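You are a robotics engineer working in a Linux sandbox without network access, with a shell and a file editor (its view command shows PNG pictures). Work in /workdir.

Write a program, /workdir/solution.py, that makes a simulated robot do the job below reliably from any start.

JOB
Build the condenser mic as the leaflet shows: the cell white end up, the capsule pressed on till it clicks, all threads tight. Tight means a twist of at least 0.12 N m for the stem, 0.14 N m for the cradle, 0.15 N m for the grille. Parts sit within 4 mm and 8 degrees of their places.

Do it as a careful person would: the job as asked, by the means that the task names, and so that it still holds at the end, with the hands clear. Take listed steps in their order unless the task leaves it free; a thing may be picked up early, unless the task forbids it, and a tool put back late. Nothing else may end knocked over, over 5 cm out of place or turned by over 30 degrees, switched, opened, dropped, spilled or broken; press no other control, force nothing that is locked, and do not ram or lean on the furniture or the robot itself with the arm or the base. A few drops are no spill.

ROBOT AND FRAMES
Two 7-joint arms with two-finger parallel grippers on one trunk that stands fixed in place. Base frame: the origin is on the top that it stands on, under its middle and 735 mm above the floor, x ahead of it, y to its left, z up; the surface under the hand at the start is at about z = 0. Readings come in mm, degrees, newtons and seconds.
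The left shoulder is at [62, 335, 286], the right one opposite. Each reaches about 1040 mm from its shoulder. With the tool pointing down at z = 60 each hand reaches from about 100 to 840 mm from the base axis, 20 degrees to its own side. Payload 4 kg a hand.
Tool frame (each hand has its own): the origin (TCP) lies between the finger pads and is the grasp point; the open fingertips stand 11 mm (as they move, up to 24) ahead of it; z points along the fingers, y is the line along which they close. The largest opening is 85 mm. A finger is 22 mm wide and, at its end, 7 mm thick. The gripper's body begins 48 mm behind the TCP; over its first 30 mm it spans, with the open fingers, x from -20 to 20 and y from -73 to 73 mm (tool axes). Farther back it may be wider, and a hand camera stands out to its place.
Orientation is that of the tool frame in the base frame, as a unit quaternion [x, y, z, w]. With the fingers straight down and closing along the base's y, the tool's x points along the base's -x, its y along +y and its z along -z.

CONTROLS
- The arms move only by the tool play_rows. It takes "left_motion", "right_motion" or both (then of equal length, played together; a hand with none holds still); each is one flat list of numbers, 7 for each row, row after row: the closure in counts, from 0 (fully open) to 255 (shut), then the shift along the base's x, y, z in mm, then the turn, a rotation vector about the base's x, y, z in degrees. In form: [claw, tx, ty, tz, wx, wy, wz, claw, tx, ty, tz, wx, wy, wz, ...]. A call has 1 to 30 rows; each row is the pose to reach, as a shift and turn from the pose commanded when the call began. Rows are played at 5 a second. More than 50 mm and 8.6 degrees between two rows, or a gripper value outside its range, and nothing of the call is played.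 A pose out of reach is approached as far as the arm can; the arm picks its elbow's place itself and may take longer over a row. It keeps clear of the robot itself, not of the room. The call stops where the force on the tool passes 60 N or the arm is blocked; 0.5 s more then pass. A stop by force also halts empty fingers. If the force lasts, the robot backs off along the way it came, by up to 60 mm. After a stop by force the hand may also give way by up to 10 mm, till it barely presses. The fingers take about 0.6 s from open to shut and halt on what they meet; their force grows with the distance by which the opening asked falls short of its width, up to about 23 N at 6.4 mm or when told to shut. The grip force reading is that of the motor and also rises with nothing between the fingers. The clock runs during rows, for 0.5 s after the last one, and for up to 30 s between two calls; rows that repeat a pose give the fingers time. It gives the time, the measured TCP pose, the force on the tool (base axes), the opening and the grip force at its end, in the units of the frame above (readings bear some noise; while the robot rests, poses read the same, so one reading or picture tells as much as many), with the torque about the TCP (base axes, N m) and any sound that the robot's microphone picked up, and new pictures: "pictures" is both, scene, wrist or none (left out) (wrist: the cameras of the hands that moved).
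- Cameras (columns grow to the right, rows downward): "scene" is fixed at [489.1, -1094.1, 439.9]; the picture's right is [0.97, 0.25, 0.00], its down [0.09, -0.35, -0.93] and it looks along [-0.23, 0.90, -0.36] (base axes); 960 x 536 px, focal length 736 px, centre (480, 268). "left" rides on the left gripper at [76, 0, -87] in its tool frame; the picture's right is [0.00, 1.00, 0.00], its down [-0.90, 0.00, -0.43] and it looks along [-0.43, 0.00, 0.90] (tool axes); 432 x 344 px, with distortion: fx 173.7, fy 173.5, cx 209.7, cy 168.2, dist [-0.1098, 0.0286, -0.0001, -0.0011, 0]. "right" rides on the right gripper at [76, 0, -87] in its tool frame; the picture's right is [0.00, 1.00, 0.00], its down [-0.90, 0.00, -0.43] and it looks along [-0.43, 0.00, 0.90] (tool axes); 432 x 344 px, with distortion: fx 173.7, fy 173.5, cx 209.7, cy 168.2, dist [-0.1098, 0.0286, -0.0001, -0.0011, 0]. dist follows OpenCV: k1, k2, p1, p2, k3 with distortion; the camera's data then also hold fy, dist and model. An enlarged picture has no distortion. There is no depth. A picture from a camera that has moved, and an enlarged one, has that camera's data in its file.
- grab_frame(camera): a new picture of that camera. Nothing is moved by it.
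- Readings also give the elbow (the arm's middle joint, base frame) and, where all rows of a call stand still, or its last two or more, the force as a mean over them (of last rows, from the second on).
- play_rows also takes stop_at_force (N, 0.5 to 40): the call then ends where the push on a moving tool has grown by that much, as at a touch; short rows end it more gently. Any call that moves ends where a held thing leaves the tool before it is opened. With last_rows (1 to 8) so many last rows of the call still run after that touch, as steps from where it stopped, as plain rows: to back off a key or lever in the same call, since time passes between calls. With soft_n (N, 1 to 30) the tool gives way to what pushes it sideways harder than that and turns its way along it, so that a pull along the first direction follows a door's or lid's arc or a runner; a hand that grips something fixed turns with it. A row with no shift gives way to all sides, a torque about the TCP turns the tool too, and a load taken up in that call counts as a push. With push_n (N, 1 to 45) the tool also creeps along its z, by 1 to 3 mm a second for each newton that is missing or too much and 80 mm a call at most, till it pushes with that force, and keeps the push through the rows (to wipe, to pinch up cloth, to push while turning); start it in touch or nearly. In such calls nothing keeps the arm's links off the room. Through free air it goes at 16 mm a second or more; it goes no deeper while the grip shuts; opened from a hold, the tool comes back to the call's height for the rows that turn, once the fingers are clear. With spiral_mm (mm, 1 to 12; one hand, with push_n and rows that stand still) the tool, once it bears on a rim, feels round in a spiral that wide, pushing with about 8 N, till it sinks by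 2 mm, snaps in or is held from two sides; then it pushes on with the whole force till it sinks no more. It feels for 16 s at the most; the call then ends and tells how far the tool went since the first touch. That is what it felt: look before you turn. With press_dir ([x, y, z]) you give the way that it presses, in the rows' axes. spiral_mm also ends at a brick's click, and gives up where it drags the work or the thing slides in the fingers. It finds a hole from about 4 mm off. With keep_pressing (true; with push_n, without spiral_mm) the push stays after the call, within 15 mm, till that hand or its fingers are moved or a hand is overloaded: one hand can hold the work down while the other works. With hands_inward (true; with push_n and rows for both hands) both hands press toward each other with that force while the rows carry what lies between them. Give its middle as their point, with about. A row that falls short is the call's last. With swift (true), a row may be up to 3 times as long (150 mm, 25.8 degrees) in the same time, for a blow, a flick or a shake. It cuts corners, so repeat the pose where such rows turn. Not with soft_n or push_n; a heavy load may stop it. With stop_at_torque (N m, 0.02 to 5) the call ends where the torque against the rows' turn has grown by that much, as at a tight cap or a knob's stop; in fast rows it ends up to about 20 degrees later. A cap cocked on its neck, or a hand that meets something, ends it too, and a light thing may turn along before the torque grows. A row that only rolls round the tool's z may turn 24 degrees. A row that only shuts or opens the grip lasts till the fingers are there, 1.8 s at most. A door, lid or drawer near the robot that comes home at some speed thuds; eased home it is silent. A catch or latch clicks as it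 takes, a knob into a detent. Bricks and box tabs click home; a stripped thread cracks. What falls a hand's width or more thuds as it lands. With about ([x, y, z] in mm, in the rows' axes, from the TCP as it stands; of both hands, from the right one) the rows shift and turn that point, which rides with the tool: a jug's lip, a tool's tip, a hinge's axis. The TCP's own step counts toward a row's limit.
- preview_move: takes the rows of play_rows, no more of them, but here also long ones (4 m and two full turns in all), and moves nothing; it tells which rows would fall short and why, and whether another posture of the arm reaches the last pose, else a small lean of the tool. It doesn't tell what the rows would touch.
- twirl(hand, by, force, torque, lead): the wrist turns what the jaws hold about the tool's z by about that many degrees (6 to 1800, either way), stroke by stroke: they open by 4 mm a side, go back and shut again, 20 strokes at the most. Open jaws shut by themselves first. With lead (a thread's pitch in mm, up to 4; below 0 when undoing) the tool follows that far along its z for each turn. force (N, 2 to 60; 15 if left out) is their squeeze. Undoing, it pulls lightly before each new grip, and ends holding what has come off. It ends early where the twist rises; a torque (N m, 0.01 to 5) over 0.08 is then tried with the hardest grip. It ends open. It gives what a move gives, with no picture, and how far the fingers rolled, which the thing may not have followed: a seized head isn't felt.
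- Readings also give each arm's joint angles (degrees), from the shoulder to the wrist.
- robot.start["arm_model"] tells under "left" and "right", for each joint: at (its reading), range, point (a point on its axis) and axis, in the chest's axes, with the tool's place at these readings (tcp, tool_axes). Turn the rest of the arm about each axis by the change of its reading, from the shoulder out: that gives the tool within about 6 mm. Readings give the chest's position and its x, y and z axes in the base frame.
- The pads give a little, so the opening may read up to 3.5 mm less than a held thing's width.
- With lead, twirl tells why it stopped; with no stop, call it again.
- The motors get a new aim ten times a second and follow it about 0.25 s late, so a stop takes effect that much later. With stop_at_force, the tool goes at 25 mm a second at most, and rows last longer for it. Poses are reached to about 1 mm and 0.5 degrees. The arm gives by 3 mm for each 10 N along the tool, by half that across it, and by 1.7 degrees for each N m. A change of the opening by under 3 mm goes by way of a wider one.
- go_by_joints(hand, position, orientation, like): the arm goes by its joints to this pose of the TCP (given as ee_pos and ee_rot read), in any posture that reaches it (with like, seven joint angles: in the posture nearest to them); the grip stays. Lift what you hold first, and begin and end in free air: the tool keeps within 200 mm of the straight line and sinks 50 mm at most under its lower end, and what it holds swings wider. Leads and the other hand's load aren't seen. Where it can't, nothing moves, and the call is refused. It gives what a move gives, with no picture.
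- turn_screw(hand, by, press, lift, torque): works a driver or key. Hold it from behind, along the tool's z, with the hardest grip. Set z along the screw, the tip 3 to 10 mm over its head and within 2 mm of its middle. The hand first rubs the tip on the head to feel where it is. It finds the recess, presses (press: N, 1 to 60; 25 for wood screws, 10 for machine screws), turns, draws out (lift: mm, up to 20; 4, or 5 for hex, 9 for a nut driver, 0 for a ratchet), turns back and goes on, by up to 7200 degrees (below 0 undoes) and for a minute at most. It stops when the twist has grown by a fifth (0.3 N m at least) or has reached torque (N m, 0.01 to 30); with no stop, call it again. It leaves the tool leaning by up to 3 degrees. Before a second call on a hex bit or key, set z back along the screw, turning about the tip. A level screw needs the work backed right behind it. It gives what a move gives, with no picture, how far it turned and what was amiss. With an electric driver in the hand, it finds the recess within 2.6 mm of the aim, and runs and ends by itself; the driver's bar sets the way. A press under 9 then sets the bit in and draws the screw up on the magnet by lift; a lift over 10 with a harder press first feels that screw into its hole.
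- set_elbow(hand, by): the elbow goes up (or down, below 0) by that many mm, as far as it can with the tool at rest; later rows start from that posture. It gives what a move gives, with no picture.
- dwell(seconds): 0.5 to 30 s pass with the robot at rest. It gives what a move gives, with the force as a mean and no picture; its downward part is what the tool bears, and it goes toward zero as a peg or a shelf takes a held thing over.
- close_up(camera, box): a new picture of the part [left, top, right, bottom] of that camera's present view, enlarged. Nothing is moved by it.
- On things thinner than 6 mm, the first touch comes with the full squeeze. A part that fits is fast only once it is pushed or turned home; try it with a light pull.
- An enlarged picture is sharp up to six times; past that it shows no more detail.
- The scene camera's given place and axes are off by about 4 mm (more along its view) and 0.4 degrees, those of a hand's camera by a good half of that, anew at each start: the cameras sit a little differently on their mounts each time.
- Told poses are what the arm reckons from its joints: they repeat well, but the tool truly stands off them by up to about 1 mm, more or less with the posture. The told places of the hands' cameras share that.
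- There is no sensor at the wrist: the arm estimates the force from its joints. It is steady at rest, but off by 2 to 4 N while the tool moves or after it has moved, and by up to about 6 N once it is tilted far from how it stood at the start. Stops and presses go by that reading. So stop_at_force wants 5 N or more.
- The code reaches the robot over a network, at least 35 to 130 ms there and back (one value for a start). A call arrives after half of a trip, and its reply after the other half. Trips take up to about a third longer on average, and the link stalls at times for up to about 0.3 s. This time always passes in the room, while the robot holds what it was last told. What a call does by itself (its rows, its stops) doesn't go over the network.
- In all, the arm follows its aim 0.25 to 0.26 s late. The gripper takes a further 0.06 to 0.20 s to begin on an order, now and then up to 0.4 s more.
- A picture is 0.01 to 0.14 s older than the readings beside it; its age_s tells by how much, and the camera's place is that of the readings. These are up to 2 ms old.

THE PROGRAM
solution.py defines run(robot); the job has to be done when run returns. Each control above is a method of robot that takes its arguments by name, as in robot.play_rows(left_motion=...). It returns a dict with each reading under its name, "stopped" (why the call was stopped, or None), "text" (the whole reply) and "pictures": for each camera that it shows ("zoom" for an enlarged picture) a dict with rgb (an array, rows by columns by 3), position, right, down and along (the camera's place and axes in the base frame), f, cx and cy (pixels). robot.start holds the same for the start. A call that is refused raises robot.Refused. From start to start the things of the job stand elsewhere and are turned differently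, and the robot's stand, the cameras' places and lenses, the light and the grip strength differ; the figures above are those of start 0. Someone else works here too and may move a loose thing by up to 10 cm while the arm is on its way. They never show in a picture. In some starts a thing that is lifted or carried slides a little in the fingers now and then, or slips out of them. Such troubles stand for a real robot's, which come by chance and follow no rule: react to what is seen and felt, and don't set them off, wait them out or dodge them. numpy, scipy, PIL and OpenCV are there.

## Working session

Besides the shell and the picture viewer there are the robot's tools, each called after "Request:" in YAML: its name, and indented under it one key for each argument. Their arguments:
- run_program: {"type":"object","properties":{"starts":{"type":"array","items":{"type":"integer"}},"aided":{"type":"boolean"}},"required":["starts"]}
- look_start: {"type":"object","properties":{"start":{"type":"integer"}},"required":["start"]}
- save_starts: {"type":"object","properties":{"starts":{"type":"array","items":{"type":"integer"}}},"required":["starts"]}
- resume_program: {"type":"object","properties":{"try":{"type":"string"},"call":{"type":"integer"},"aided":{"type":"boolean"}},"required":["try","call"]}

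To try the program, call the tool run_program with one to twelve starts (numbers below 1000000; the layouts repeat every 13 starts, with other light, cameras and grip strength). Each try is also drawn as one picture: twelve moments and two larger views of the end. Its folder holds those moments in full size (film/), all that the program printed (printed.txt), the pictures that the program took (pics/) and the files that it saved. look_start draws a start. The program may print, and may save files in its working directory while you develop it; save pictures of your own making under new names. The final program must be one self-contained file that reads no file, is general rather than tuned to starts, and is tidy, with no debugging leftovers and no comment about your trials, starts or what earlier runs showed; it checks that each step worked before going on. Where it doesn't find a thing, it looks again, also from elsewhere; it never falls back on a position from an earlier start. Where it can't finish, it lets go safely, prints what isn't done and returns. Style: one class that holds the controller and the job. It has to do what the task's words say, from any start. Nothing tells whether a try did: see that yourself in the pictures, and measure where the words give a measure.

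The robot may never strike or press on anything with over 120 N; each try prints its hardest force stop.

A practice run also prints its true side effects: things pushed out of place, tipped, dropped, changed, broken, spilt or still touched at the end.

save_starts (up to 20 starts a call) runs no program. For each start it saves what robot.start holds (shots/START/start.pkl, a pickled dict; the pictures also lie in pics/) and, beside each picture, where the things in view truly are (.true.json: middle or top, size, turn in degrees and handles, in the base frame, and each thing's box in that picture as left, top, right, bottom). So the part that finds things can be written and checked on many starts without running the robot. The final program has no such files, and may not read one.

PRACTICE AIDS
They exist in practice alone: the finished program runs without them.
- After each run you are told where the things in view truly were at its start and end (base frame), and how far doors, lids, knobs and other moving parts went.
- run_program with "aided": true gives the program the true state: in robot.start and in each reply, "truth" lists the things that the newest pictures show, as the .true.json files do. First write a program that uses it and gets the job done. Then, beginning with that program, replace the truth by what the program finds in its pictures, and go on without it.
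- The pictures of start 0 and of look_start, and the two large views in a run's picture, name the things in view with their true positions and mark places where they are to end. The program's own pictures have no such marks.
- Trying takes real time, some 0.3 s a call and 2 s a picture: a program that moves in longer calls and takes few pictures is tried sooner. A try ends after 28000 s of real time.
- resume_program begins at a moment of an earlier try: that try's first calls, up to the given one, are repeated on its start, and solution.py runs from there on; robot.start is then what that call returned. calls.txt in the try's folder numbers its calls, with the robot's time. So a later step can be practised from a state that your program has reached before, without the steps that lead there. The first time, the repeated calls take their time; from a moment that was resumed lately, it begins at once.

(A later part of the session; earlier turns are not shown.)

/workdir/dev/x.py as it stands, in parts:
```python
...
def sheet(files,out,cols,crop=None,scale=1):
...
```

Request:
run_program:
  starts: [14,15,16,17,18,19,20,21,22,23,24,25]
  aided: true

```text
start 14: the program ran to its end; ended at 78 s after 79 calls; force stops 0; side effects: none; picture: runs/017_start14/film.png
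truly, at the start (base frame, mm): microphone body middle [242.0, -366.0, 41.0], turned 107.0 degrees; microphone cell middle [407.0, -322.0, 34.0], turned -31.0 degrees; trim ring middle [477.0, -435.0, 19.0], turned -135.0 degrees; pop filter middle [523.0, -353.0, 104.0], turned -45.0 degrees; stem middle [198.0, -198.0, 34.0], turned 145.0 degrees; cradle middle [146.0, -56.0, 27.0], turned -63.0 degrees; capsule middle [166.0, -253.0, 10.0], turned -159.0 degrees; grille middle [284.0, -432.0, 25.0], turned 61.0 degrees; microphone leaflet middle [513.0, -35.0, 133.0], turned -32.0 degrees; microphone foot middle [336.0, -230.0, 29.0], turned -45.0 degrees; microphone board middle [336.0, -230.0, 18.0], turned -45.0 degrees; orange band t-shirt middle [754.0, -407.0, 36.0], its own corners (two of the hem, then the upper outer ends) [[811.0, -352.0, 2.0], [767.0, -410.0, 2.0], [656.0, -376.0, 1.0], [852.0, -428.0, 1.0]], the middle of its top edge [687.0, -457.0, 5.0], 19% lying open
truly, at the end (base frame, mm): microphone body middle [242.0, -366.0, 41.0], turned 107.0 degrees; microphone cell middle [407.0, -322.0, 34.0], turned -31.0 degrees; trim ring middle [477.0, -435.0, 19.0], turned -135.0 degrees; pop filter middle [523.0, -353.0, 104.0], turned -45.0 degrees; stem middle [198.0, -198.0, 34.0], turned 145.0 degrees; capsule middle [166.0, -253.0, 10.0], turned -159.0 degrees; grille middle [284.0, -432.0, 25.0], turned 61.0 degrees; microphone board middle [336.0, -230.0, 18.0], turned -45.0 degrees; microphone foot middle [336.0, -230.0, 29.0], turned -45.0 degrees; orange band t-shirt middle [754.0, -407.0, 36.0], its own corners (two of the hem, then the upper outer ends) [[811.0, -352.0, 2.0], [767.0, -410.0, 2.0], [656.0, -376.0, 1.0], [852.0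, -428.0, 1.0]], the middle of its top edge [687.0, -457.0, 5.0], 19% lying open; microphone leaflet middle [513.0, -35.0, 133.0], turned -32.0 degrees
[t=6 rt=9] parked
[t=17 rt=24] survey 190 0
[t=20 rt=31] survey 0 0
[t=23 rt=40] survey -190 0
[t=32 rt=53] foot -90 [  23.1   17.8    4.   130.6   -1.9   31.8 -152.9]
[t=39 rt=63] foot 0 [ 19.8  17.8  -0.1 130.5   0.5  31.8 -65.3]
[t=45 rt=73] foot 90 [ 18.8  17.6  -1.  130.8   0.7  31.4  24.6]
[t=51 rt=84] foot 180 [ 17.7  17.8  -2.4 130.4   1.5  31.8 113.6]
[t=55 rt=91] cradle 0.0 [ 68.9  13.5  -3.9 129.4   1.3  37.1 136.3] [146.0, -56.0, 27.0]
[t=58 rt=95] stem 20.0 [ 73.4   9.4  -6.7 139.   24.3  46.1 140.8] [198.0, -198.0, 34.0]
[t=59 rt=100] capsule 20.0 [ 62.7  17.4  -0.6 141.6  14.1  40.1 134.3] [166.0, -253.0, 10.0]
[t=64 rt=107] body 0.0 [ -9.   -4.8   3.  140.3  -0.1  44.4  71.9] [242.0, -366.0, 41.0]
[t=65 rt=112] grille 0.0 [-24.8   8.3   0.1 135.5  -0.2  36.2  85.1] [284.0, -432.0, 25.0]
[t=69 rt=118] cell 0.0 [ -0.5  18.1  -2.2 118.    1.1  44.1 117.4] [407.0, -322.0, 34.0]
[t=74 rt=125] filter 0.0 [ -4.2  22.4  -1.6  81.7   0.4  76.1 152.7] [523.0, -353.0, 104.0]
[t=78 rt=133] ring 20.0 [-32.1  28.5   0.3 117.2 -35.6  35.1 121.7] [477.0, -435.0, 19.0]

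start 15: the program ran to its end; ended at 87 s after 83 calls; force stops 0; side effects: none; picture: runs/017_start15/film.png
truly, at the start (base frame, mm): microphone body middle [173.0, -273.0, 41.0], turned -150.0 degrees; microphone cell middle [469.0, -359.0, 34.0], turned 150.0 degrees; trim ring middle [477.0, -435.0, 19.0], turned -135.0 degrees; pop filter middle [523.0, -354.0, 104.0], turned -45.0 degrees; stem middle [528.0, -297.0, 34.0], turned 63.0 degrees; cradle middle [149.0, -78.0, 27.0], turned -107.0 degrees; capsule middle [407.0, -319.0, 19.0], turned -43.0 degrees; grille middle [343.0, -406.0, 25.0], turned -135.0 degrees; microphone leaflet middle [510.0, -78.0, 133.0], turned -45.0 degrees; microphone foot middle [336.0, -230.0, 29.0], turned -45.0 degrees; microphone board middle [336.0, -230.0, 18.0], turned -45.0 degrees; teal band t-shirt middle [165.0, 195.0, 36.0], its own corners (two of the hem, then the upper outer ends) [[108.0, 140.0, 2.0], [152.0, 198.0, 2.0], [263.0, 164.0, 1.0], [67.0, 216.0, 1.0]], the middle of its top edge [232.0, 245.0, 5.0], 19% lying open; orange band t-shirt middle [754.0, -408.0, 36.0], its own corners (two of the hem, then the upper outer ends) [[811.0, -352.0, 2.0], [767.0, -410.0, 2.0], [656.0, -376.0, 1.0], [852.0, -428.0, 1.0]], the middle of its top edge [687.0, -457.0, 5.0], 19% lying open
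truly, at the end (base frame, mm): microphone body middle [173.0, -273.0, 41.0], turned -150.0 degrees; microphone cell middle [469.0, -359.0, 34.0], turned 150.0 degrees; trim ring middle [477.0, -435.0, 19.0], turned -135.0 degrees; pop filter middle [523.0, -354.0, 104.0], turned -45.0 degrees; stem middle [528.0, -297.0, 34.0], turned 63.0 degrees; cradle middle [149.0, -78.0, 27.0], turned -107.0 degrees; capsule middle [407.0, -319.0, 19.0], turned -43.0 degrees; grille middle [343.0, -406.0, 25.0], turned -135.0 degrees; microphone board middle [336.0, -230.0, 18.0], turned -45.0 degrees; microphone foot middle [336.0, -230.0, 29.0], turned -45.0 degrees; orange band t-shirt middle [754.0, -408.0, 36.0], its own corners (two of the hem, then the upper outer ends) [[811.0, -352.0, 2.0], [767.0, -410.0, 2.0], [656.0, -376.0, 1.0], [852.0, -428.0, 1.0]], the middle of its top edge [687.0, -457.0, 5.0], 19% lying open; microphone leaflet middle [510.0, -78.0, 133.0], turned -45.0 degrees
[t=5 rt=9] parked
[t=16 rt=28] survey 190 0
[t=19 rt=37] survey 0 0
[t=22 rt=49] survey -190 0
[t=32 rt=62] foot -90 [  21.6   17.6    2.3  130.8   -1.5   31.5 -152.9]
[t=38 rt=72] foot 0 [ 19.8  17.8   0.  130.2   0.1  32.3 -64.9]
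[t=44 rt=83] foot 90 [ 17.4  17.8  -2.6 130.6   1.5  31.4  23.9]
[t=50 rt=93] foot 180 [ 17.8  17.9  -2.6 130.3   1.9  31.9 113. ]
[t=55 rt=100] cradle 0.0 [ 67.3  11.4  -3.6 132.5   1.3  36.3 108.2] [149.0, -78.0, 27.0]
[t=57 rt=104] body 20.0 [ 59.5   4.3   0.  138.   12.3  55.5 111.9] [173.0, -273.0, 41.0]
[t=62 rt=113] capsule 0.0 [  0.   21.9  -2.1 120.7   1.4  37.5 116.8] [407.0, -319.0, 19.0]
[t=66 rt=120] grille 0.0 [-15.9  13.6  -0.3 128.2  -0.3  38.3 105.8] [343.0, -406.0, 25.0]
[t=72 rt=128] stem 20.0 [  6.   19.6   0.8 123.    4.8  17.4 110.2] [528.0, -297.0, 34.0]
[t=76 rt=134] cell 20.0 [ 12.3  18.    0.1 124.9  34.6  30.6 138.8] [469.0, -359.0, 34.0]
[t=82 rt=142] filter 0.0 [ -2.3  22.1   1.1  82.   -0.2  75.9 123.3] [523.0, -354.0, 104.0]
[t=86 rt=149] ring 20.0 [-33.7  28.5  -1.6 117.2 -34.7  34.7  91.3] [477.0, -435.0, 19.0]

start 16: the program ran to its end; ended at 82 s after 81 calls; force stops 0; side effects: none; picture: runs/017_start16/film.png
truly, at the start (base frame, mm): microphone body middle [216.0, -9.0, 50.0], turned -123.0 degrees; microphone cell middle [423.0, -289.0, 34.0], turned 15.0 degrees; trim ring middle [477.0, -435.0, 19.0], turned -135.0 degrees; pop filter middle [523.0, -354.0, 104.0], turned -45.0 degrees; stem middle [456.0, -177.0, 18.0], turned -137.0 degrees; cradle middle [139.0, -41.0, 27.0], turned -101.0 degrees; capsule middle [559.0, -479.0, 10.0], turned 44.0 degrees; grille middle [175.0, -226.0, 29.0], turned 178.0 degrees; microphone leaflet middle [521.0, -86.0, 133.0], turned -45.0 degrees; microphone foot middle [336.0, -230.0, 29.0], turned -45.0 degrees; microphone board middle [336.0, -230.0, 18.0], turned -45.0 degrees; teal band t-shirt middle [165.0, 195.0, 36.0], its own corners (two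 of the hem, then the upper outer ends) [[108.0, 140.0, 2.0], [152.0, 198.0, 2.0], [263.0, 164.0, 1.0], [67.0, 216.0, 1.0]], the middle of its top edge [232.0, 245.0, 5.0], 19% lying open; orange band t-shirt middle [754.0, -408.0, 36.0], its own corners (two of the hem, then the upper outer ends) [[811.0, -352.0, 2.0], [767.0, -410.0, 2.0], [656.0, -376.0, 1.0], [852.0, -428.0, 1.0]], the middle of its top edge [687.0, -457.0, 5.0], 19% lying open
truly, at the end (base frame, mm): microphone body middle [216.0, -9.0, 50.0], turned -123.0 degrees; microphone cell middle [423.0, -289.0, 34.0], turned 15.0 degrees; trim ring middle [477.0, -435.0, 19.0], turned -135.0 degrees; pop filter middle [523.0, -354.0, 104.0], turned -45.0 degrees; stem middle [456.0, -177.0, 18.0], turned -137.0 degrees; cradle middle [139.0, -41.0, 27.0], turned -101.0 degrees; capsule middle [559.0, -479.0, 10.0], turned 44.0 degrees; grille middle [175.0, -226.0, 29.0], turned 178.0 degrees; orange band t-shirt middle [754.0, -408.0, 36.0], its own corners (two of the hem, then the upper outer ends) [[811.0, -352.0, 2.0], [767.0, -410.0, 2.0], [656.0, -376.0, 1.0], [852.0, -428.0, 1.0]], the middle of its top edge [687.0, -457.0, 5.0], 19% lying open; microphone board middle [336.0, -230.0, 18.0], turned -45.0 degrees; microphone foot middle [336.0, -230.0, 29.0], turned -45.0 degrees; microphone leaflet middle [521.0, -86.0, 133.0], turned -45.0 degrees
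[t=6 rt=10] parked
[t=17 rt=31] survey 190 0
[t=20 rt=41] survey 0 0
[t=24 rt=52] survey -190 0
[t=33 rt=65] foot -90 [  21.1   17.7    1.9  130.6   -1.5   31.7 -152.8]
[t=39 rt=75] foot 0 [ 18.2  17.8  -1.8 130.5   1.1  31.7 -65.8]
[t=46 rt=85] foot 90 [ 18.5  17.8  -1.6 130.4   1.2  32.   23.9]
[t=52 rt=94] foot 180 [ 16.5  17.9  -3.6 130.3   1.8  31.9 113.6]
[t=56 rt=102] cradle 0.0 [ 71.8  15.   -3.3 127.2   1.3  38.  134.2] [139.0, -41.0, 27.0]
[t=58 rt=106] body 0.0 [ 61.8  16.1  -2.4 113.6   0.7  50.4 145.5] [216.0, -9.0, 50.0]
[t=60 rt=110] grille 20.0 [ 62.1  12.7  -2.7 133.4  11.4  52.8 136.8] [175.0, -226.0, 29.0]
[t=64 rt=116] stem 0.0 [ 21.5  28.5   0.6 106.   -0.2  45.6  99.1] [456.0, -177.0, 18.0]
[t=66 rt=120] cell 0.0 [  6.5  19.7   0.3 115.3   0.   44.8 113.9] [423.0, -289.0, 34.0]
[t=70 rt=125] filter 0.0 [ -1.5  22.    2.6  82.3  -1.2  75.5 124.4] [523.0, -354.0, 104.0]
[t=74 rt=132] ring 20.0 [-33.2  28.7  -0.9 116.9 -34.8  35.2 151.3] [477.0, -435.0, 19.0]
[t=82 rt=141] capsule 0.0 [-17.2  40.   -0.8  87.3   0.7  52.7  76.3] [559.0, -479.0, 10.0]

start 17: the program ran to its end; ended at 71 s after 70 calls; force stops 0; side effects: none; picture: runs/017_start17/film.png
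truly, at the start (base frame, mm): microphone body middle [138.0, -47.0, 50.0], turned 2.0 degrees; microphone cell middle [161.0, -342.0, 25.0], turned 101.0 degrees; trim ring middle [442.0, -470.0, 19.0], turned -135.0 degrees; pop filter middle [488.0, -389.0, 104.0], turned -45.0 degrees; stem middle [149.0, -284.0, 25.0], turned 100.0 degrees; cradle middle [165.0, -168.0, 27.0], turned -129.0 degrees; capsule middle [569.0, -342.0, 10.0], turned 75.0 degrees; grille middle [185.0, -409.0, 25.0], turned -154.0 degrees; microphone leaflet middle [469.0, -78.0, 133.0], turned -45.0 degrees; microphone foot middle [301.0, -265.0, 29.0], turned -45.0 degrees; microphone board middle [301.0, -265.0, 18.0], turned -45.0 degrees; teal band t-shirt middle [129.0, 160.0, 36.0], its own corners (two of the hem, then the upper outer ends) [[73.0, 105.0, 2.0], [117.0, 163.0, 2.0], [228.0, 128.0, 1.0], [32.0, 180.0, 1.0]], the middle of its top edge [197.0, 210.0, 5.0], 19% lying open; orange band t-shirt middle [719.0, -443.0, 36.0], its own corners (two of the hem, then the upper outer ends) [[776.0, -387.0, 2.0], [732.0, -446.0, 2.0], [620.0, -411.0, 1.0], [817.0, -463.0, 1.0]], the middle of its top edge [652.0, -492.0, 5.0], 19% lying open
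truly, at the end (base frame, mm): microphone body middle [138.0, -47.0, 50.0], turned 2.0 degrees; microphone cell middle [161.0, -342.0, 25.0], turned 101.0 degrees; trim ring middle [442.0, -470.0, 19.0], turned -135.0 degrees; pop filter middle [488.0, -389.0, 104.0], turned -45.0 degrees; stem middle [149.0, -284.0, 25.0], turned 100.0 degrees; cradle middle [165.0, -168.0, 27.0], turned -129.0 degrees; capsule middle [569.0, -342.0, 10.0], turned 75.0 degrees; grille middle [185.0, -409.0, 25.0], turned -154.0 degrees; microphone board middle [301.0, -265.0, 18.0], turned -45.0 degrees; microphone foot middle [301.0, -265.0, 29.0], turned -45.0 degrees; orange band t-shirt middle [719.0, -443.0, 36.0], its own corners (two of the hem, then the upper outer ends) [[776.0, -387.0, 2.0], [732.0, -446.0, 2.0], [620.0, -411.0, 1.0], [817.0, -463.0, 1.0]], the middle of its top edge [652.0, -492.0, 5.0], 19% lying open; microphone leaflet middle [469.0, -78.0, 133.0], turned -45.0 degrees
[t=5 rt=8] parked
[t=17 rt=26] survey 190 0
[t=19 rt=34] survey 0 0
[t=23 rt=47] survey -190 0
[t=31 rt=59] foot -90 [  16.9   13.6    2.5  137.6   -1.2   29.1 -148.4]
[t=37 rt=68] foot 0 [ 13.3  13.7  -2.  137.5   1.3  29.1 -61.6]
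[t=42 rt=77] foot 90 [ 12.3  13.6  -3.1 137.6   1.6  28.7  28.2]
[t=48 rt=86] foot 180 [ 11.3  13.7  -3.9 137.5   1.5  28.9 118.6]
[t=52 rt=92] body 0.0 [ 69.9   8.6  -4.9 123.9   0.9  47.6  74.5] [138.0, -47.0, 50.0]
[t=54 rt=97] cradle 20.0 [ 84.1  14.4  -4.4 136.   21.6  46.   74.1] [165.0, -168.0, 27.0]
[t=58 rt=103] stem 20.0 [ 38.5  11.1   1.6 139.6   3.2  49.3  20.6] [149.0, -284.0, 25.0]
[t=60 rt=108] cell 20.0 [ -1.5  11.1   2.3 139.    0.9  50.    2.9] [161.0, -342.0, 25.0]
[t=62 rt=112] grille 20.0 [  3.3   9.7  -1.2 141.7  18.6  45.4  10.6] [185.0, -409.0, 25.0]
[t=67 rt=119] filter 0.0 [ -7.5  18.1   0.6  88.1   0.   74.  -22.1] [488.0, -389.0, 104.0]
[t=67 rt=120] capsule no clear way for the right arm
[t=71 rt=127] ring 20.0 [-39.4  27.8   0.5 118.7 -35.1  36.8 -21. ] [442.0, -470.0, 19.0]

start 18: the program ran to its end; ended at 83 s after 81 calls; force stops 0; side effects: none; picture: runs/017_start18/film.png
truly, at the start (base frame, mm): microphone body middle [216.0, -49.0, 50.0], turned 26.0 degrees; microphone cell middle [288.0, -363.0, 25.0], turned -40.0 degrees; trim ring middle [477.0, -435.0, 19.0], turned -135.0 degrees; pop filter middle [523.0, -353.0, 104.0], turned -45.0 degrees; stem middle [360.0, -308.0, 34.0], turned -18.0 degrees; cradle middle [178.0, -212.0, 25.0], turned -74.0 degrees; capsule middle [172.0, -321.0, 10.0], turned 32.0 degrees; grille middle [456.0, -258.0, 34.0], turned -137.0 degrees; microphone leaflet middle [530.0, -91.0, 133.0], turned -43.0 degrees; microphone foot middle [336.0, -230.0, 29.0], turned -45.0 degrees; microphone board middle [336.0, -230.0, 18.0], turned -45.0 degrees; orange band t-shirt middle [754.0, -407.0, 36.0], its own corners (two of the hem, then the upper outer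 ends) [[811.0, -352.0, 2.0], [767.0, -410.0, 2.0], [656.0, -376.0, 1.0], [852.0, -428.0, 1.0]], the middle of its top edge [687.0, -457.0, 5.0], 19% lying open
truly, at the end (base frame, mm): microphone body middle [216.0, -49.0, 50.0], turned 26.0 degrees; microphone cell middle [288.0, -363.0, 25.0], turned -40.0 degrees; trim ring middle [477.0, -435.0, 19.0], turned -135.0 degrees; pop filter middle [523.0, -353.0, 104.0], turned -45.0 degrees; stem middle [360.0, -308.0, 34.0], turned -18.0 degrees; cradle middle [178.0, -212.0, 25.0], turned -74.0 degrees; capsule middle [172.0, -321.0, 10.0], turned 32.0 degrees; grille middle [456.0, -258.0, 34.0], turned -137.0 degrees; microphone board middle [336.0, -230.0, 18.0], turned -45.0 degrees; microphone foot middle [336.0, -230.0, 29.0], turned -45.0 degrees; orange band t-shirt middle [754.0, -407.0, 36.0], its own corners (two of the hem, then the upper outer ends) [[811.0, -352.0, 2.0], [767.0, -410.0, 2.0], [656.0, -376.0, 1.0], [852.0, -428.0, 1.0]], the middle of its top edge [687.0, -457.0, 5.0], 19% lying open; microphone leaflet middle [530.0, -91.0, 133.0], turned -43.0 degrees
[t=6 rt=8] parked
[t=17 rt=28] survey 190 0
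[t=20 rt=36] survey 0 0
[t=24 rt=48] survey -190 0
[t=33 rt=61] foot -90 [  21.1   17.7    2.   130.4   -1.5   32.1 -153. ]
[t=40 rt=72] foot 0 [ 19.8  17.6   0.2 130.7  -0.4  31.6 -64.2]
[t=46 rt=82] foot 90 [ 18.4  17.7  -1.7 130.5   1.2  31.8  23.9]
[t=53 rt=92] foot 180 [ 17.9  17.7  -2.2 130.6   1.5  31.6 113.6]
[t=57 rt=100] body 0.0 [ 60.8  11.9  -0.1 119.6   0.1  48.6  89.1] [216.0, -49.0, 50.0]
[t=59 rt=103] cradle 20.0 [ 64.7  14.8  -0.2 132.2  10.7  51.4  77.3] [178.0, -212.0, 25.0]
[t=64 rt=111] capsule 20.0 [  1.5  18.1  -0.1 139.9  -0.9  42.   29.1] [172.0, -321.0, 10.0]
[t=65 rt=115] cell 0.0 [ -6.8   6.1   2.4 137.6  -0.9  36.4  40. ] [288.0, -363.0, 25.0]
[t=67 rt=119] stem 0.0 [  2.8  13.3  -1.2 125.9   0.2  41.   26. ] [360.0, -308.0, 34.0]
[t=71 rt=125] grille 0.0 [ 10.7  24.1   0.7 108.3  -0.3  47.9 -10. ] [456.0, -258.0, 34.0]
[t=76 rt=133] filter 0.0 [-2.3 22.2  1.1 82.  -0.4 75.7  3.4] [523.0, -353.0, 104.0]
[t=83 rt=142] ring 20.0 [-32.3  28.4  -0.1 117.4 -35.4  34.8  31.7] [477.0, -435.0, 19.0]

start 19: the program crashed; ended at 1 s after 4 calls; force stops 0; side effects: none; picture: runs/017_start19/film.png
truly, at the start (base frame, mm): microphone body middle [89.0, -195.0, 41.0], turned 155.0 degrees; microphone cell middle [351.0, -443.0, 34.0], turned 95.0 degrees; trim ring middle [230.0, -445.0, 19.0], turned -180.0 degrees; pop filter middle [320.0, -420.0, 104.0], turned -90.0 degrees; cradle middle [219.0, -44.0, 27.0], turned -46.0 degrees; capsule middle [173.0, -344.0, 14.0], turned 36.0 degrees; grille middle [158.0, -276.0, 25.0], turned -122.0 degrees; orange band t-shirt middle [445.0, -622.0, 36.0], its own corners (two of the hem, then the upper outer ends) [[524.0, -622.0, 2.0], [452.0, -633.0, 2.0], [398.0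, -529.0, 1.0], [500.0, -705.0, 1.0]], the middle of its top edge [363.0, -609.0, 5.0], 19% lying open; microphone leaflet middle [515.0, -157.0, 133.0], turned -92.0 degrees; teal band t-shirt middle [455.0, 222.0, 36.0], its own corners (two of the hem, then the upper outer ends) [[376.0, 222.0, 2.0], [448.0, 233.0, 2.0], [502.0, 129.0, 1.0], [400.0, 305.0, 1.0]], the middle of its top edge [537.0, 209.0, 5.0], 19% lying open; microphone foot middle [275.0, -200.0, 29.0], turned -90.0 degrees; microphone board middle [275.0, -200.0, 18.0], turned -90.0 degrees
truly, at the end (base frame, mm): microphone body middle [89.0, -195.0, 41.0], turned 155.0 degrees; microphone cell middle [351.0, -443.0, 34.0], turned 95.0 degrees; trim ring middle [230.0, -445.0, 19.0], turned -180.0 degrees; pop filter middle [320.0, -420.0, 104.0], turned -90.0 degrees; cradle middle [219.0, -44.0, 27.0], turned -46.0 degrees; capsule middle [173.0, -344.0, 14.0], turned 36.0 degrees; grille middle [158.0, -276.0, 25.0], turned -122.0 degrees; orange band t-shirt middle [445.0, -622.0, 36.0], its own corners (two of the hem, then the upper outer ends) [[524.0, -622.0, 2.0], [452.0, -633.0, 2.0], [398.0, -529.0, 1.0], [500.0, -705.0, 1.0]], the middle of its top edge [363.0, -609.0, 5.0], 19% lying open; microphone leaflet middle [515.0, -157.0, 133.0], turned -92.0 degrees; teal band t-shirt middle [455.0, 222.0, 36.0], its own corners (two of the hem, then the upper outer ends) [[376.0, 222.0, 2.0], [448.0, 233.0, 2.0], [502.0, 129.0, 1.0], [400.0, 305.0, 1.0]], the middle of its top edge [537.0, 209.0, 5.0], 19% lying open; microphone foot middle [275.0, -200.0, 29.0], turned -90.0 degrees; microphone board middle [275.0, -200.0, 18.0], turned -90.0 degrees
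Traceback (most recent call last):
  File "solution.py", line 3, in run
    def run(robot): collect(robot)
                    ~~~~~~~^^^^^^^
  File "/workdir/dev/col.py", line 43, in collect
    m.park('left'); m.log('parked')
    ~~~~~~^^^^^^^^
  File "/workdir/dev/mic.py", line 461, in park
    self.travel(hand, upright)
    ~~~~~~~~~~~^^^^^^^^^^^^^^^
  File "/workdir/dev/mic.py", line 421, in travel
    arm, route, stops = self.arms[hand], self.route(hand, goal), []
                                         ~~~~~~~~~~^^^^^^^^^^^^
  File "/workdir/dev/mic.py", line 417, in route
    raise Setback(f"no clear way for the {hand} arm")
mic.Setback: no clear way for the left arm

start 20: the program ran to its end; ended at 80 s after 70 calls; force stops 0; side effects: none; picture: runs/017_start20/film.png
truly, at the start (base frame, mm): microphone body middle [268.0, 221.0, 50.0], turned -105.0 degrees; microphone cell middle [227.0, -78.0, 34.0], turned 117.0 degrees; trim ring middle [180.0, -195.0, 19.0], turned 180.0 degrees; pop filter middle [270.0, -170.0, 104.0], turned -90.0 degrees; stem middle [191.0, 230.0, 34.0], turned 136.0 degrees; cradle middle [90.0, 208.0, 18.0], turned 49.0 degrees; capsule middle [143.0, -55.0, 19.0], turned -13.0 degrees; grille middle [83.0, -45.0, 25.0], turned -7.0 degrees; microphone leaflet middle [475.0, 45.0, 133.0], turned -85.0 degrees; teal band t-shirt middle [405.0, 472.0, 36.0], its own corners (two of the hem, then the upper outer ends) [[326.0, 472.0, 2.0], [398.0, 483.0, 2.0], [452.0, 379.0, 1.0], [350.0, 555.0, 1.0]], the middle of its top edge [487.0, 459.0, 5.0], 19% lying open; microphone foot middle [225.0, 50.0, 29.0], turned -90.0 degrees; microphone board middle [225.0, 50.0, 18.0], turned -90.0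 degrees; orange band t-shirt middle [395.0, -372.0, 36.0], its own corners (two of the hem, then the upper outer ends) [[474.0, -372.0, 2.0], [402.0, -383.0, 2.0], [348.0, -279.0, 1.0], [450.0, -455.0, 1.0]], the middle of its top edge [313.0, -359.0, 5.0], 19% lying open
truly, at the end (base frame, mm): microphone body middle [268.0, 221.0, 50.0], turned -105.0 degrees; microphone cell middle [227.0, -78.0, 34.0], turned 117.0 degrees; trim ring middle [180.0, -195.0, 19.0], turned 180.0 degrees; pop filter middle [270.0, -170.0, 104.0], turned -90.0 degrees; stem middle [191.0, 230.0, 34.0], turned 136.0 degrees; cradle middle [90.0, 208.0, 18.0], turned 49.0 degrees; capsule middle [143.0, -55.0, 19.0], turned -13.0 degrees; grille middle [83.0, -45.0, 25.0], turned -7.0 degrees; microphone board middle [225.0, 50.0, 18.0], turned -90.0 degrees; microphone foot middle [225.0, 50.0, 29.0], turned -90.0 degrees; orange band t-shirt middle [395.0, -372.0, 36.0], its own corners (two of the hem, then the upper outer ends) [[474.0, -372.0, 2.0], [402.0, -383.0, 2.0], [348.0, -279.0, 1.0], [450.0, -455.0, 1.0]], the middle of its top edge [313.0, -359.0, 5.0], 19% lying open; microphone leaflet middle [475.0, 45.0, 133.0], turned -85.0 degrees
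[t=12 rt=16] parked
[t=24 rt=33] survey 190 0
[t=26 rt=41] survey 0 0
[t=31 rt=52] survey -190 0
[t=31 rt=52] foot -90 no clear way for the right arm
[t=31 rt=52] foot 0 the right arm finds no clear pose
[t=40 rt=63] foot 90 [ 65.9  29.1  -0.4 109.1   0.   41.7 -66.4]
[t=49 rt=77] foot 180 [ 65.4  29.2  -1.4 109.1   1.   41.9  22.7]
[t=49 rt=78] stem no clear way for the right arm
[t=49 rt=78] body no clear way for the right arm
[t=59 rt=93] cradle 0.0 [ 84.7  40.9  -3.6  81.7   3.   57.5 150.9] [90.0, 208.0, 18.0]
[t=64 rt=100] grille 0.0 [ 79.7  12.9  -5.9 129.4   1.7  37.7 123.1] [83.0, -45.0, 25.0]
[t=67 rt=107] capsule 0.0 [ 70.5  16.   -3.1 130.9   1.6  33.1 135.2] [143.0, -55.0, 19.0]
[t=70 rt=113] cell 0.0 [ 55.1  13.   -1.2 125.7   0.3  41.2  93.4] [227.0, -78.0, 34.0]
[t=74 rt=120] filter 0.0 [ 36.6  -4.4  -0.1 114.1  -0.2  70.3  83.2] [270.0, -170.0, 104.0]
[t=79 rt=127] ring 20.0 [ 63.   21.8  -3.5 131.3  12.5  46.1 133.4] [180.0, -195.0, 19.0]

start 21: the program ran to its end; ended at 82 s after 80 calls; force stops 0; side effects: none; picture: runs/017_start21/film.png
truly, at the start (base frame, mm): microphone body middle [228.0, -21.0, 50.0], turned 106.0 degrees; microphone cell middle [202.0, -266.0, 7.0], turned 135.0 degrees; trim ring middle [477.0, -435.0, 19.0], turned -135.0 degrees; pop filter middle [523.0, -354.0, 104.0], turned -45.0 degrees; stem middle [194.0, -349.0, 25.0], turned 39.0 degrees; cradle middle [149.0, -251.0, 18.0], turned 130.0 degrees; capsule middle [511.0, -401.0, 19.0], turned 128.0 degrees; grille middle [293.0, -416.0, 25.0], turned -163.0 degrees; microphone leaflet middle [530.0, -113.0, 133.0], turned -41.0 degrees; microphone foot middle [336.0, -230.0, 29.0], turned -45.0 degrees; microphone board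 middle [336.0, -230.0, 18.0], turned -45.0 degrees; orange band t-shirt middle [754.0, -408.0, 36.0], its own corners (two of the hem, then the upper outer ends) [[811.0, -352.0, 2.0], [767.0, -410.0, 2.0], [656.0, -376.0, 1.0], [852.0, -428.0, 1.0]], the middle of its top edge [687.0, -457.0, 5.0], 19% lying open
truly, at the end (base frame, mm): microphone body middle [228.0, -21.0, 50.0], turned 106.0 degrees; microphone cell middle [202.0, -266.0, 7.0], turned 135.0 degrees; trim ring middle [477.0, -435.0, 19.0], turned -135.0 degrees; pop filter middle [523.0, -354.0, 104.0], turned -45.0 degrees; stem middle [194.0, -349.0, 25.0], turned 39.0 degrees; cradle middle [149.0, -251.0, 18.0], turned 130.0 degrees; capsule middle [511.0, -401.0, 19.0], turned 128.0 degrees; grille middle [293.0, -416.0, 25.0], turned -163.0 degrees; microphone board middle [336.0, -230.0, 18.0], turned -45.0 degrees; microphone foot middle [336.0, -230.0, 29.0], turned -45.0 degrees; orange band t-shirt middle [754.0, -408.0, 36.0], its own corners (two of the hem, then the upper outer ends) [[811.0, -352.0, 2.0], [767.0, -410.0, 2.0], [656.0, -376.0, 1.0], [852.0, -428.0, 1.0]], the middle of its top edge [687.0, -457.0, 5.0], 19% lying open; microphone leaflet middle [530.0, -113.0, 133.0], turned -41.0 degrees
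[t=6 rt=9] parked
[t=17 rt=26] survey 190 0
[t=20 rt=33] survey 0 0
[t=24 rt=43] survey -190 0
[t=34 rt=55] foot -90 [  21.3   17.6    2.4  130.6   -1.8   31.7 -152.7]
[t=40 rt=65] foot 0 [ 18.5  17.8  -1.  130.7   0.1  31.5 -64.5]
[t=47 rt=77] foot 90 [ 17.6  17.7  -2.2 130.5   0.8  31.7  24.6]
[t=53 rt=87] foot 180 [ 16.2  17.8  -4.2 130.7   2.4  31.4 112.9]
[t=58 rt=94] body 0.0 [ 58.5  15.6  -3.4 114.5   1.3  50.2 147.5] [228.0, -21.0, 50.0]
[t=60 rt=98] cradle 20.0 [ 45.7  15.3   3.4 137.6  -0.2  46.9 137.7] [149.0, -251.0, 18.0]
[t=64 rt=106] cell 20.0 [ 51.7  18.2  -3.2 140.6  19.7  39.2 138.1] [202.0, -266.0, 7.0]
[t=67 rt=113] stem 20.0 [ 18.8  11.9   0.6 138.4  11.8  48.2 122.8] [194.0, -349.0, 25.0]
[t=70 rt=118] grille 0.0 [-19.2   8.6   1.5 135.2  -0.3  36.4 110.9] [293.0, -416.0, 25.0]
[t=75 rt=126] filter 0.0 [ -4.7  22.4  -2.5  81.7   1.2  76.1 151.9] [523.0, -354.0, 104.0]
[t=80 rt=134] capsule 20.0 [-24.5  38.9   0.8  93.4 -22.1  58.7 128.5] [511.0, -401.0, 19.0]
[t=81 rt=137] ring 20.0 [-30.7  38.   -0.5  96.9 -20.5  57.2 133.2] [477.0, -435.0, 19.0]

start 22: the program ran to its end; ended at 79 s after 81 calls; force stops 0; side effects: none; picture: runs/017_start22/film.png
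truly, at the start (base frame, mm): microphone body middle [315.0, -105.0, 50.0], turned 55.0 degrees; microphone cell middle [465.0, -572.0, 25.0], turned 124.0 degrees; trim ring middle [477.0, -435.0, 19.0], turned -135.0 degrees; pop filter middle [523.0, -354.0, 104.0], turned -45.0 degrees; stem middle [441.0, -314.0, 34.0], turned 23.0 degrees; cradle middle [143.0, -61.0, 27.0], turned 29.0 degrees; capsule middle [240.0, -128.0, 19.0], turned 162.0 degrees; grille middle [236.0, -317.0, 25.0], turned -139.0 degrees; microphone leaflet middle [520.0, -97.0, 133.0], turned -46.0 degrees; microphone foot middle [336.0, -230.0, 29.0], turned -45.0 degrees; microphone board middle [336.0, -230.0, 18.0], turned -45.0 degrees; orange band t-shirt middle [754.0, -408.0, 36.0], its own corners (two of the hem, then the upper outer ends) [[811.0, -352.0, 2.0], [767.0, -410.0, 2.0], [656.0, -376.0, 1.0], [852.0, -428.0, 1.0]], the middle of its top edge [687.0, -457.0, 5.0], 19% lying open
truly, at the end (base frame, mm): microphone body middle [315.0, -105.0, 50.0], turned 55.0 degrees; microphone cell middle [465.0, -572.0, 25.0], turned 124.0 degrees; trim ring middle [477.0, -435.0, 19.0], turned -135.0 degrees; pop filter middle [523.0, -354.0, 104.0], turned -45.0 degrees; stem middle [441.0, -314.0, 34.0], turned 23.0 degrees; cradle middle [143.0, -61.0, 27.0], turned 29.0 degrees; capsule middle [240.0, -128.0, 19.0], turned 162.0 degrees; grille middle [236.0, -317.0, 25.0], turned -139.0 degrees; orange band t-shirt middle [754.0, -408.0, 36.0], its own corners (two of the hem, then the upper outer ends) [[811.0, -352.0, 2.0], [767.0, -410.0, 2.0], [656.0, -376.0, 1.0], [852.0, -428.0, 1.0]], the middle of its top edge [687.0, -457.0, 5.0], 19% lying open;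 microphone board middle [336.0, -230.0, 18.0], turned -45.0 degrees; microphone foot middle [336.0, -230.0, 29.0], turned -45.0 degrees; preamp board middle [559.0, -417.0, -233.0], turned -45.0 degrees; scrap tray middle [675.0, -562.0, -222.0], turned -45.0 degrees
[t=7 rt=13] parked
[t=18 rt=34] survey 190 0
[t=20 rt=43] survey 0 0
[t=24 rt=53] survey -190 0
[t=33 rt=66] foot -90 [  22.7   17.7    3.7  130.6   -2.    32.  -152.3]
[t=39 rt=76] foot 0 [ 18.1  17.8  -1.8 130.3   0.9  32.  -65.9]
[t=45 rt=85] foot 90 [ 17.8  17.8  -2.5 130.4   1.8  31.9  23.4]
[t=51 rt=94] foot 180 [ 17.7  17.7  -2.5 130.6   1.4  31.6 113.6]
[t=56 rt=101] cradle 0.0 [ 69.4  12.9  -3.7 130.4   1.4  36.7 135.9] [143.0, -61.0, 27.0]
[t=58 rt=105] capsule 0.0 [ 50.5  14.1   2.9 133.9  -1.2  32.  133.4] [240.0, -128.0, 19.0]
[t=59 rt=109] body 0.0 [ 41.5  13.8   0.5 116.7  -0.2  49.4 139.2] [315.0, -105.0, 50.0]
[t=61 rt=112] grille 20.0 [ 39.   10.6  -1.1 140.3  22.1  44.4 151.9] [236.0, -317.0, 25.0]
[t=65 rt=117] stem 0.0 [  1.2  21.8  -1.1 112.5   0.4  45.6 147.4] [441.0, -314.0, 34.0]
[t=70 rt=122] filter 0.0 [ -3.2  22.1   0.   81.9  -0.1  75.9 123.2] [523.0, -354.0, 104.0]
[t=74 rt=130] ring 20.0 [-33.1  28.6  -0.7 117.  -35.   35.2 121.7] [477.0, -435.0, 19.0]
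[t=78 rt=136] cell 0.0 [-31.3  32.1  -0.2  95.5  -0.2  52.5  91.2] [465.0, -572.0, 25.0]

start 23: the program ran to its end; ended at 83 s after 81 calls; force stops 0; side effects: none; picture: runs/017_start23/film.png
truly, at the start (base frame, mm): microphone body middle [153.0, -87.0, 50.0], turned 173.0 degrees; microphone cell middle [441.0, -351.0, 34.0], turned 13.0 degrees; trim ring middle [477.0, -435.0, 19.0], turned -135.0 degrees; pop filter middle [523.0, -354.0, 104.0], turned -45.0 degrees; stem middle [445.0, -271.0, 34.0], turned 51.0 degrees; cradle middle [255.0, -377.0, 18.0], turned -17.0 degrees; capsule middle [190.0, -264.0, 10.0], turned -62.0 degrees; grille middle [385.0, -392.0, 34.0], turned -176.0 degrees; microphone leaflet middle [504.0, -53.0, 133.0], turned -37.0 degrees; microphone foot middle [336.0, -230.0, 29.0], turned -45.0 degrees; microphone board middle [336.0, -230.0, 18.0], turned -45.0 degrees; orange band t-shirt middle [754.0, -408.0, 36.0], its own corners (two of the hem, then the upper outer ends) [[811.0, -352.0, 2.0], [767.0, -410.0, 2.0], [656.0, -376.0, 1.0], [852.0, -428.0, 1.0]], the middle of its top edge [687.0, -457.0, 5.0], 19% lying open; teal band t-shirt middle [165.0, 195.0, 36.0], its own corners (two of the hem, then the upper outer ends) [[108.0, 140.0, 2.0], [152.0, 198.0, 2.0], [263.0, 164.0, 1.0], [67.0, 216.0, 1.0]], the middle of its top edge [232.0, 245.0, 5.0], 19% lying open
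truly, at the end (base frame, mm): microphone body middle [153.0, -87.0, 50.0], turned 173.0 degrees; microphone cell middle [441.0, -351.0, 34.0], turned 13.0 degrees; trim ring middle [477.0, -435.0, 19.0], turned -135.0 degrees; pop filter middle [523.0, -354.0, 104.0], turned -45.0 degrees; stem middle [445.0, -271.0, 34.0], turned 51.0 degrees; cradle middle [255.0, -377.0, 18.0], turned -17.0 degrees; capsule middle [190.0, -264.0, 10.0], turned -62.0 degrees; grille middle [385.0, -392.0, 34.0], turned -176.0 degrees; microphone board middle [336.0, -230.0, 18.0], turned -45.0 degrees; microphone foot middle [336.0, -230.0, 29.0], turned -45.0 degrees; orange band t-shirt middle [754.0, -408.0, 36.0], its own corners (two of the hem, then the upper outer ends) [[811.0, -352.0, 2.0], [767.0, -410.0, 2.0], [656.0, -376.0, 1.0], [852.0, -428.0, 1.0]], the middle of its top edge [687.0, -457.0, 5.0], 19% lying open; microphone leaflet middle [504.0, -53.0, 133.0], turned -37.0 degrees
[t=6 rt=9] parked
[t=17 rt=31] survey 190 0
[t=20 rt=40] survey 0 0
[t=24 rt=51] survey -190 0
[t=33 rt=64] foot -90 [  21.9   17.7    3.1  130.4   -2.2   32.1 -152.1]
[t=40 rt=74] foot 0 [ 19.7  17.7  -0.1 130.7   0.3  31.5 -65. ]
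[t=46 rt=85] foot 90 [ 17.   17.8  -3.  130.5   1.4  31.7  23.9]
[t=52 rt=95] foot 180 [ 17.   17.6  -3.4 130.7   2.3  31.4 112.4]
[t=56 rt=101] body 0.0 [ 63.7   4.5  -5.6 129.    0.7  46.4 140.2] [153.0, -87.0, 50.0]
[t=58 rt=105] capsule 20.0 [ 57.2  17.3   0.3 141.3  16.9  39.4 138. ] [190.0, -264.0, 10.0]
[t=62 rt=112] cradle 20.0 [ 10.1  19.2   0.8 130.7  15.2  47.8 128.7] [255.0, -377.0, 18.0]
[t=66 rt=117] stem 0.0 [  7.3  22.7  -1.9 110.8   1.3  46.5 140.3] [445.0, -271.0, 34.0]
[t=70 rt=123] grille 0.0 [ -9.8  16.4   2.  121.2  -1.3  42.5 132.6] [385.0, -392.0, 34.0]
[t=74 rt=129] cell 0.0 [ -4.5  21.7  -1.5 112.1   0.8  46.3 152.7] [441.0, -351.0, 34.0]
[t=78 rt=134] filter 0.0 [ -4.2  22.3  -1.4  81.9   0.4  75.9 152.7] [523.0, -354.0, 104.0]
[t=83 rt=141] ring 20.0 [-33.8  28.6  -1.7 117.  -34.5  35.  151. ] [477.0, -435.0, 19.0]

start 24: the program ran to its end; ended at 71 s after 70 calls; force stops 0; side effects: none; picture: runs/017_start24/film.png
truly, at the start (base frame, mm): microphone body middle [153.0, -152.0, 50.0], turned 78.0 degrees; microphone cell middle [358.0, -154.0, 7.0], turned -45.0 degrees; trim ring middle [442.0, -470.0, 19.0], turned -135.0 degrees; pop filter middle [488.0, -389.0, 104.0], turned -45.0 degrees; stem middle [306.0, -455.0, 25.0], turned -79.0 degrees; cradle middle [155.0, -402.0, 18.0], turned -22.0 degrees; capsule middle [525.0, -380.0, 19.0], turned -50.0 degrees; grille middle [253.0, -395.0, 25.0], turned -38.0 degrees; microphone leaflet middle [509.0, -121.0, 133.0], turned -46.0 degrees; microphone foot middle [301.0, -265.0, 29.0], turned -45.0 degrees; microphone board middle [301.0, -265.0, 18.0], turned -45.0 degrees
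truly, at the end (base frame, mm): microphone body middle [153.0, -152.0, 50.0], turned 78.0 degrees; microphone cell middle [358.0, -154.0, 7.0], turned -45.0 degrees; trim ring middle [442.0, -470.0, 19.0], turned -135.0 degrees; pop filter middle [488.0, -389.0, 104.0], turned -45.0 degrees; stem middle [306.0, -455.0, 25.0], turned -79.0 degrees; cradle middle [155.0, -402.0, 18.0], turned -22.0 degrees; capsule middle [525.0, -380.0, 19.0], turned -50.0 degrees; grille middle [253.0, -395.0, 25.0], turned -38.0 degrees; microphone board middle [301.0, -265.0, 18.0], turned -45.0 degrees; microphone foot middle [301.0, -265.0, 29.0], turned -45.0 degrees; orange band t-shirt middle [719.0, -443.0, 36.0], its own corners (two of the hem, then the upper outer ends) [[776.0, -387.0, 2.0], [732.0, -446.0, 2.0], [621.0, -411.0, 1.0], [817.0, -463.0, 1.0]], the middle of its top edge [652.0, -492.0, 5.0], 19% lying open; microphone leaflet middle [509.0, -121.0, 133.0], turned -46.0 degrees
[t=6 rt=10] parked
[t=18 rt=30] survey 190 0
[t=20 rt=40] survey 0 0
[t=24 rt=52] survey -190 0
[t=32 rt=64] foot -90 [  17.3   13.6    3.1  137.7   -1.6   28.9 -147.7]
[t=38 rt=74] foot 0 [ 13.1  13.3  -2.  137.8   1.   28.7 -60.7]
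[t=43 rt=83] foot 90 [ 12.4  13.6  -3.3 137.8   2.   28.6  27.8]
[t=49 rt=91] foot 180 [ 11.8  13.7  -3.7 137.5   2.   28.9 117.7]
[t=52 rt=97] body 0.0 [ 60.1  -3.7  -2.4 137.1   0.2  46.6  87.4] [153.0, -152.0, 50.0]
[t=54 rt=102] cell 0.0 [ 29.6  23.3  -0.8 121.4   0.6  35.7  58.9] [358.0, -154.0, 7.0]
[t=59 rt=110] cradle 20.0 [-17.7  14.4   0.3 139.5   8.1  45.6  41.2] [155.0, -402.0, 18.0]
[t=60 rt=114] grille 0.0 [-20.5   3.4  -1.5 141.5   0.   35.3  49.1] [253.0, -395.0, 25.0]
[t=62 rt=118] stem 0.0 [-25.9  11.9   1.7 130.6  -0.8  37.9  58.4] [306.0, -455.0, 25.0]
[t=66 rt=124] filter 0.0 [-9.  17.9 -1.3 88.2  0.4 73.7 37.5] [488.0, -389.0, 104.0]
[t=66 rt=124] capsule no clear way for the right arm
[t=70 rt=131] ring 20.0 [-40.   27.9   0.1 118.7 -35.   36.8   9. ] [442.0, -470.0, 19.0]

start 25: the program ran to its end; ended at 75 s after 77 calls; force stops 0; side effects: none; picture: runs/017_start25/film.png
truly, at the start (base frame, mm): microphone body middle [188.0, -317.0, 41.0], turned 146.0 degrees; microphone cell middle [288.0, -306.0, 34.0], turned 97.0 degrees; trim ring middle [477.0, -435.0, 19.0], turned -135.0 degrees; pop filter middle [523.0, -353.0, 104.0], turned -45.0 degrees; stem middle [556.0, -281.0, 10.0], turned -45.0 degrees; cradle middle [168.0, -48.0, 27.0], turned 14.0 degrees; capsule middle [621.0, -338.0, 10.0], turned 159.0 degrees; grille middle [421.0, -306.0, 34.0], turned 178.0 degrees; microphone leaflet middle [501.0, -32.0, 133.0], turned -52.0 degrees; microphone foot middle [336.0, -230.0, 29.0], turned -45.0 degrees; microphone board middle [336.0, -230.0, 18.0], turned -45.0 degrees; orange band t-shirt middle [754.0, -407.0, 36.0], its own corners (two of the hem, then the upper outer ends) [[811.0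, -352.0, 2.0], [767.0, -410.0, 2.0], [656.0, -376.0, 1.0], [852.0, -428.0, 1.0]], the middle of its top edge [687.0, -457.0, 5.0], 19% lying open
truly, at the end (base frame, mm): microphone body middle [188.0, -317.0, 41.0], turned 146.0 degrees; microphone cell middle [288.0, -306.0, 34.0], turned 97.0 degrees; trim ring middle [477.0, -435.0, 19.0], turned -135.0 degrees; pop filter middle [523.0, -353.0, 104.0], turned -45.0 degrees; stem middle [556.0, -281.0, 10.0], turned -45.0 degrees; cradle middle [168.0, -48.0, 27.0], turned 14.0 degrees; capsule middle [621.0, -338.0, 10.0], turned 159.0 degrees; grille middle [421.0, -306.0, 34.0], turned 178.0 degrees; microphone board middle [336.0, -230.0, 18.0], turned -45.0 degrees; microphone foot middle [336.0, -230.0, 29.0], turned -45.0 degrees; orange band t-shirt middle [754.0, -407.0, 36.0], its own corners (two of the hem, then the upper outer ends) [[811.0, -352.0, 2.0], [767.0, -410.0, 2.0], [656.0, -376.0, 1.0], [852.0, -428.0, 1.0]], the middle of its top edge [687.0, -457.0, 5.0], 19% lying open; microphone leaflet middle [501.0, -32.0, 133.0], turned -52.0 degrees
[t=6 rt=10] parked
[t=17 rt=30] survey 190 0
[t=19 rt=39] survey 0 0
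[t=22 rt=50] survey -190 0
[t=31 rt=63] foot -90 [  22.2   17.6    3.5  130.6   -2.5   31.9 -151.9]
[t=37 rt=73] foot 0 [ 20.   17.6   0.4 130.9  -0.1  31.3 -64.3]
[t=43 rt=83] foot 90 [ 18.7  17.7  -1.3 130.6   1.   31.7  24.1]
[t=49 rt=91] foot 180 [ 18.1  17.7  -2.  130.5   1.5  31.9 113.8]
[t=53 rt=99] cradle 0.0 [ 68.1  15.   -0.8 127.    0.3  38.2  81. ] [168.0, -48.0, 27.0]
[t=55 rt=103] body 20.0 [ 54.5   0.5   5.8 142.1  16.   53.4  89.8] [188.0, -317.0, 41.0]
[t=60 rt=109] cell 0.0 [  6.2   4.6   0.3 136.9   0.3  38.6  53.9] [288.0, -306.0, 34.0]
[t=62 rt=114] grille 0.0 [  4.   19.9   0.6 115.6  -0.3  44.8  26.7] [421.0, -306.0, 34.0]
[t=66 rt=120] stem 20.0 [ 19.8  32.3   0.1 108.   32.   35.1  44.6] [556.0, -281.0, 10.0]
[t=71 rt=125] filter 0.0 [-3.4 22.1 -0.7 82.2  0.4 75.6 32.8] [523.0, -353.0, 104.0]
[t=75 rt=131] ring 20.0 [-31.5  28.4   1.2 117.3 -36.6  35.3   2.9] [477.0, -435.0, 19.0]
[t=75 rt=131] capsule no clear way for the right arm
```

```bash
cd /workdir/dev; python3 - <<'E'
from t import *
D=pickle.load(open('/workdir/runs/016_start0/data.pkl','rb'))['data']
print([d['tag'] for d in D])
sheet([d['rgb'] for d in D if d['tag'].startswith('survey')][:14],'/workdir/pics/a.png',4)
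sheet([d['rgb'] for d in D if d['tag'][:4] in('fing','foot')],'/workdir/pics/b.png',4)
sheet([d['rgb'] for d in D if d['tag'][:4] in('wide','near')],'/workdir/pics/c.png',4)
E
```

```text
['finger', 'finger', 'finger', 'finger', 'survey_full', 'survey', 'survey', 'survey', 'survey', 'survey', 'survey', 'survey_full', 'survey', 'survey', 'survey', 'survey', 'survey', 'survey', 'survey_full', 'survey', 'survey', 'survey', 'survey', 'survey', 'survey', 'foot_wide', 'foot_stud', 'foot_socket', 'foot_wide', 'foot_stud', 'foot_socket', 'foot_wide', 'foot_stud', 'foot_socket', 'foot_wide', 'foot_stud', 'foot_socket', 'wide_stem', 'near_stem', 'wide_cradle', 'near_cradle', 'wide_cell', 'near_cell', 'wide_body', 'near_body', 'wide_filter', 'near_filter', 'wide_ring', 'near_ring', 'wide_grille', 'near_grille']
```

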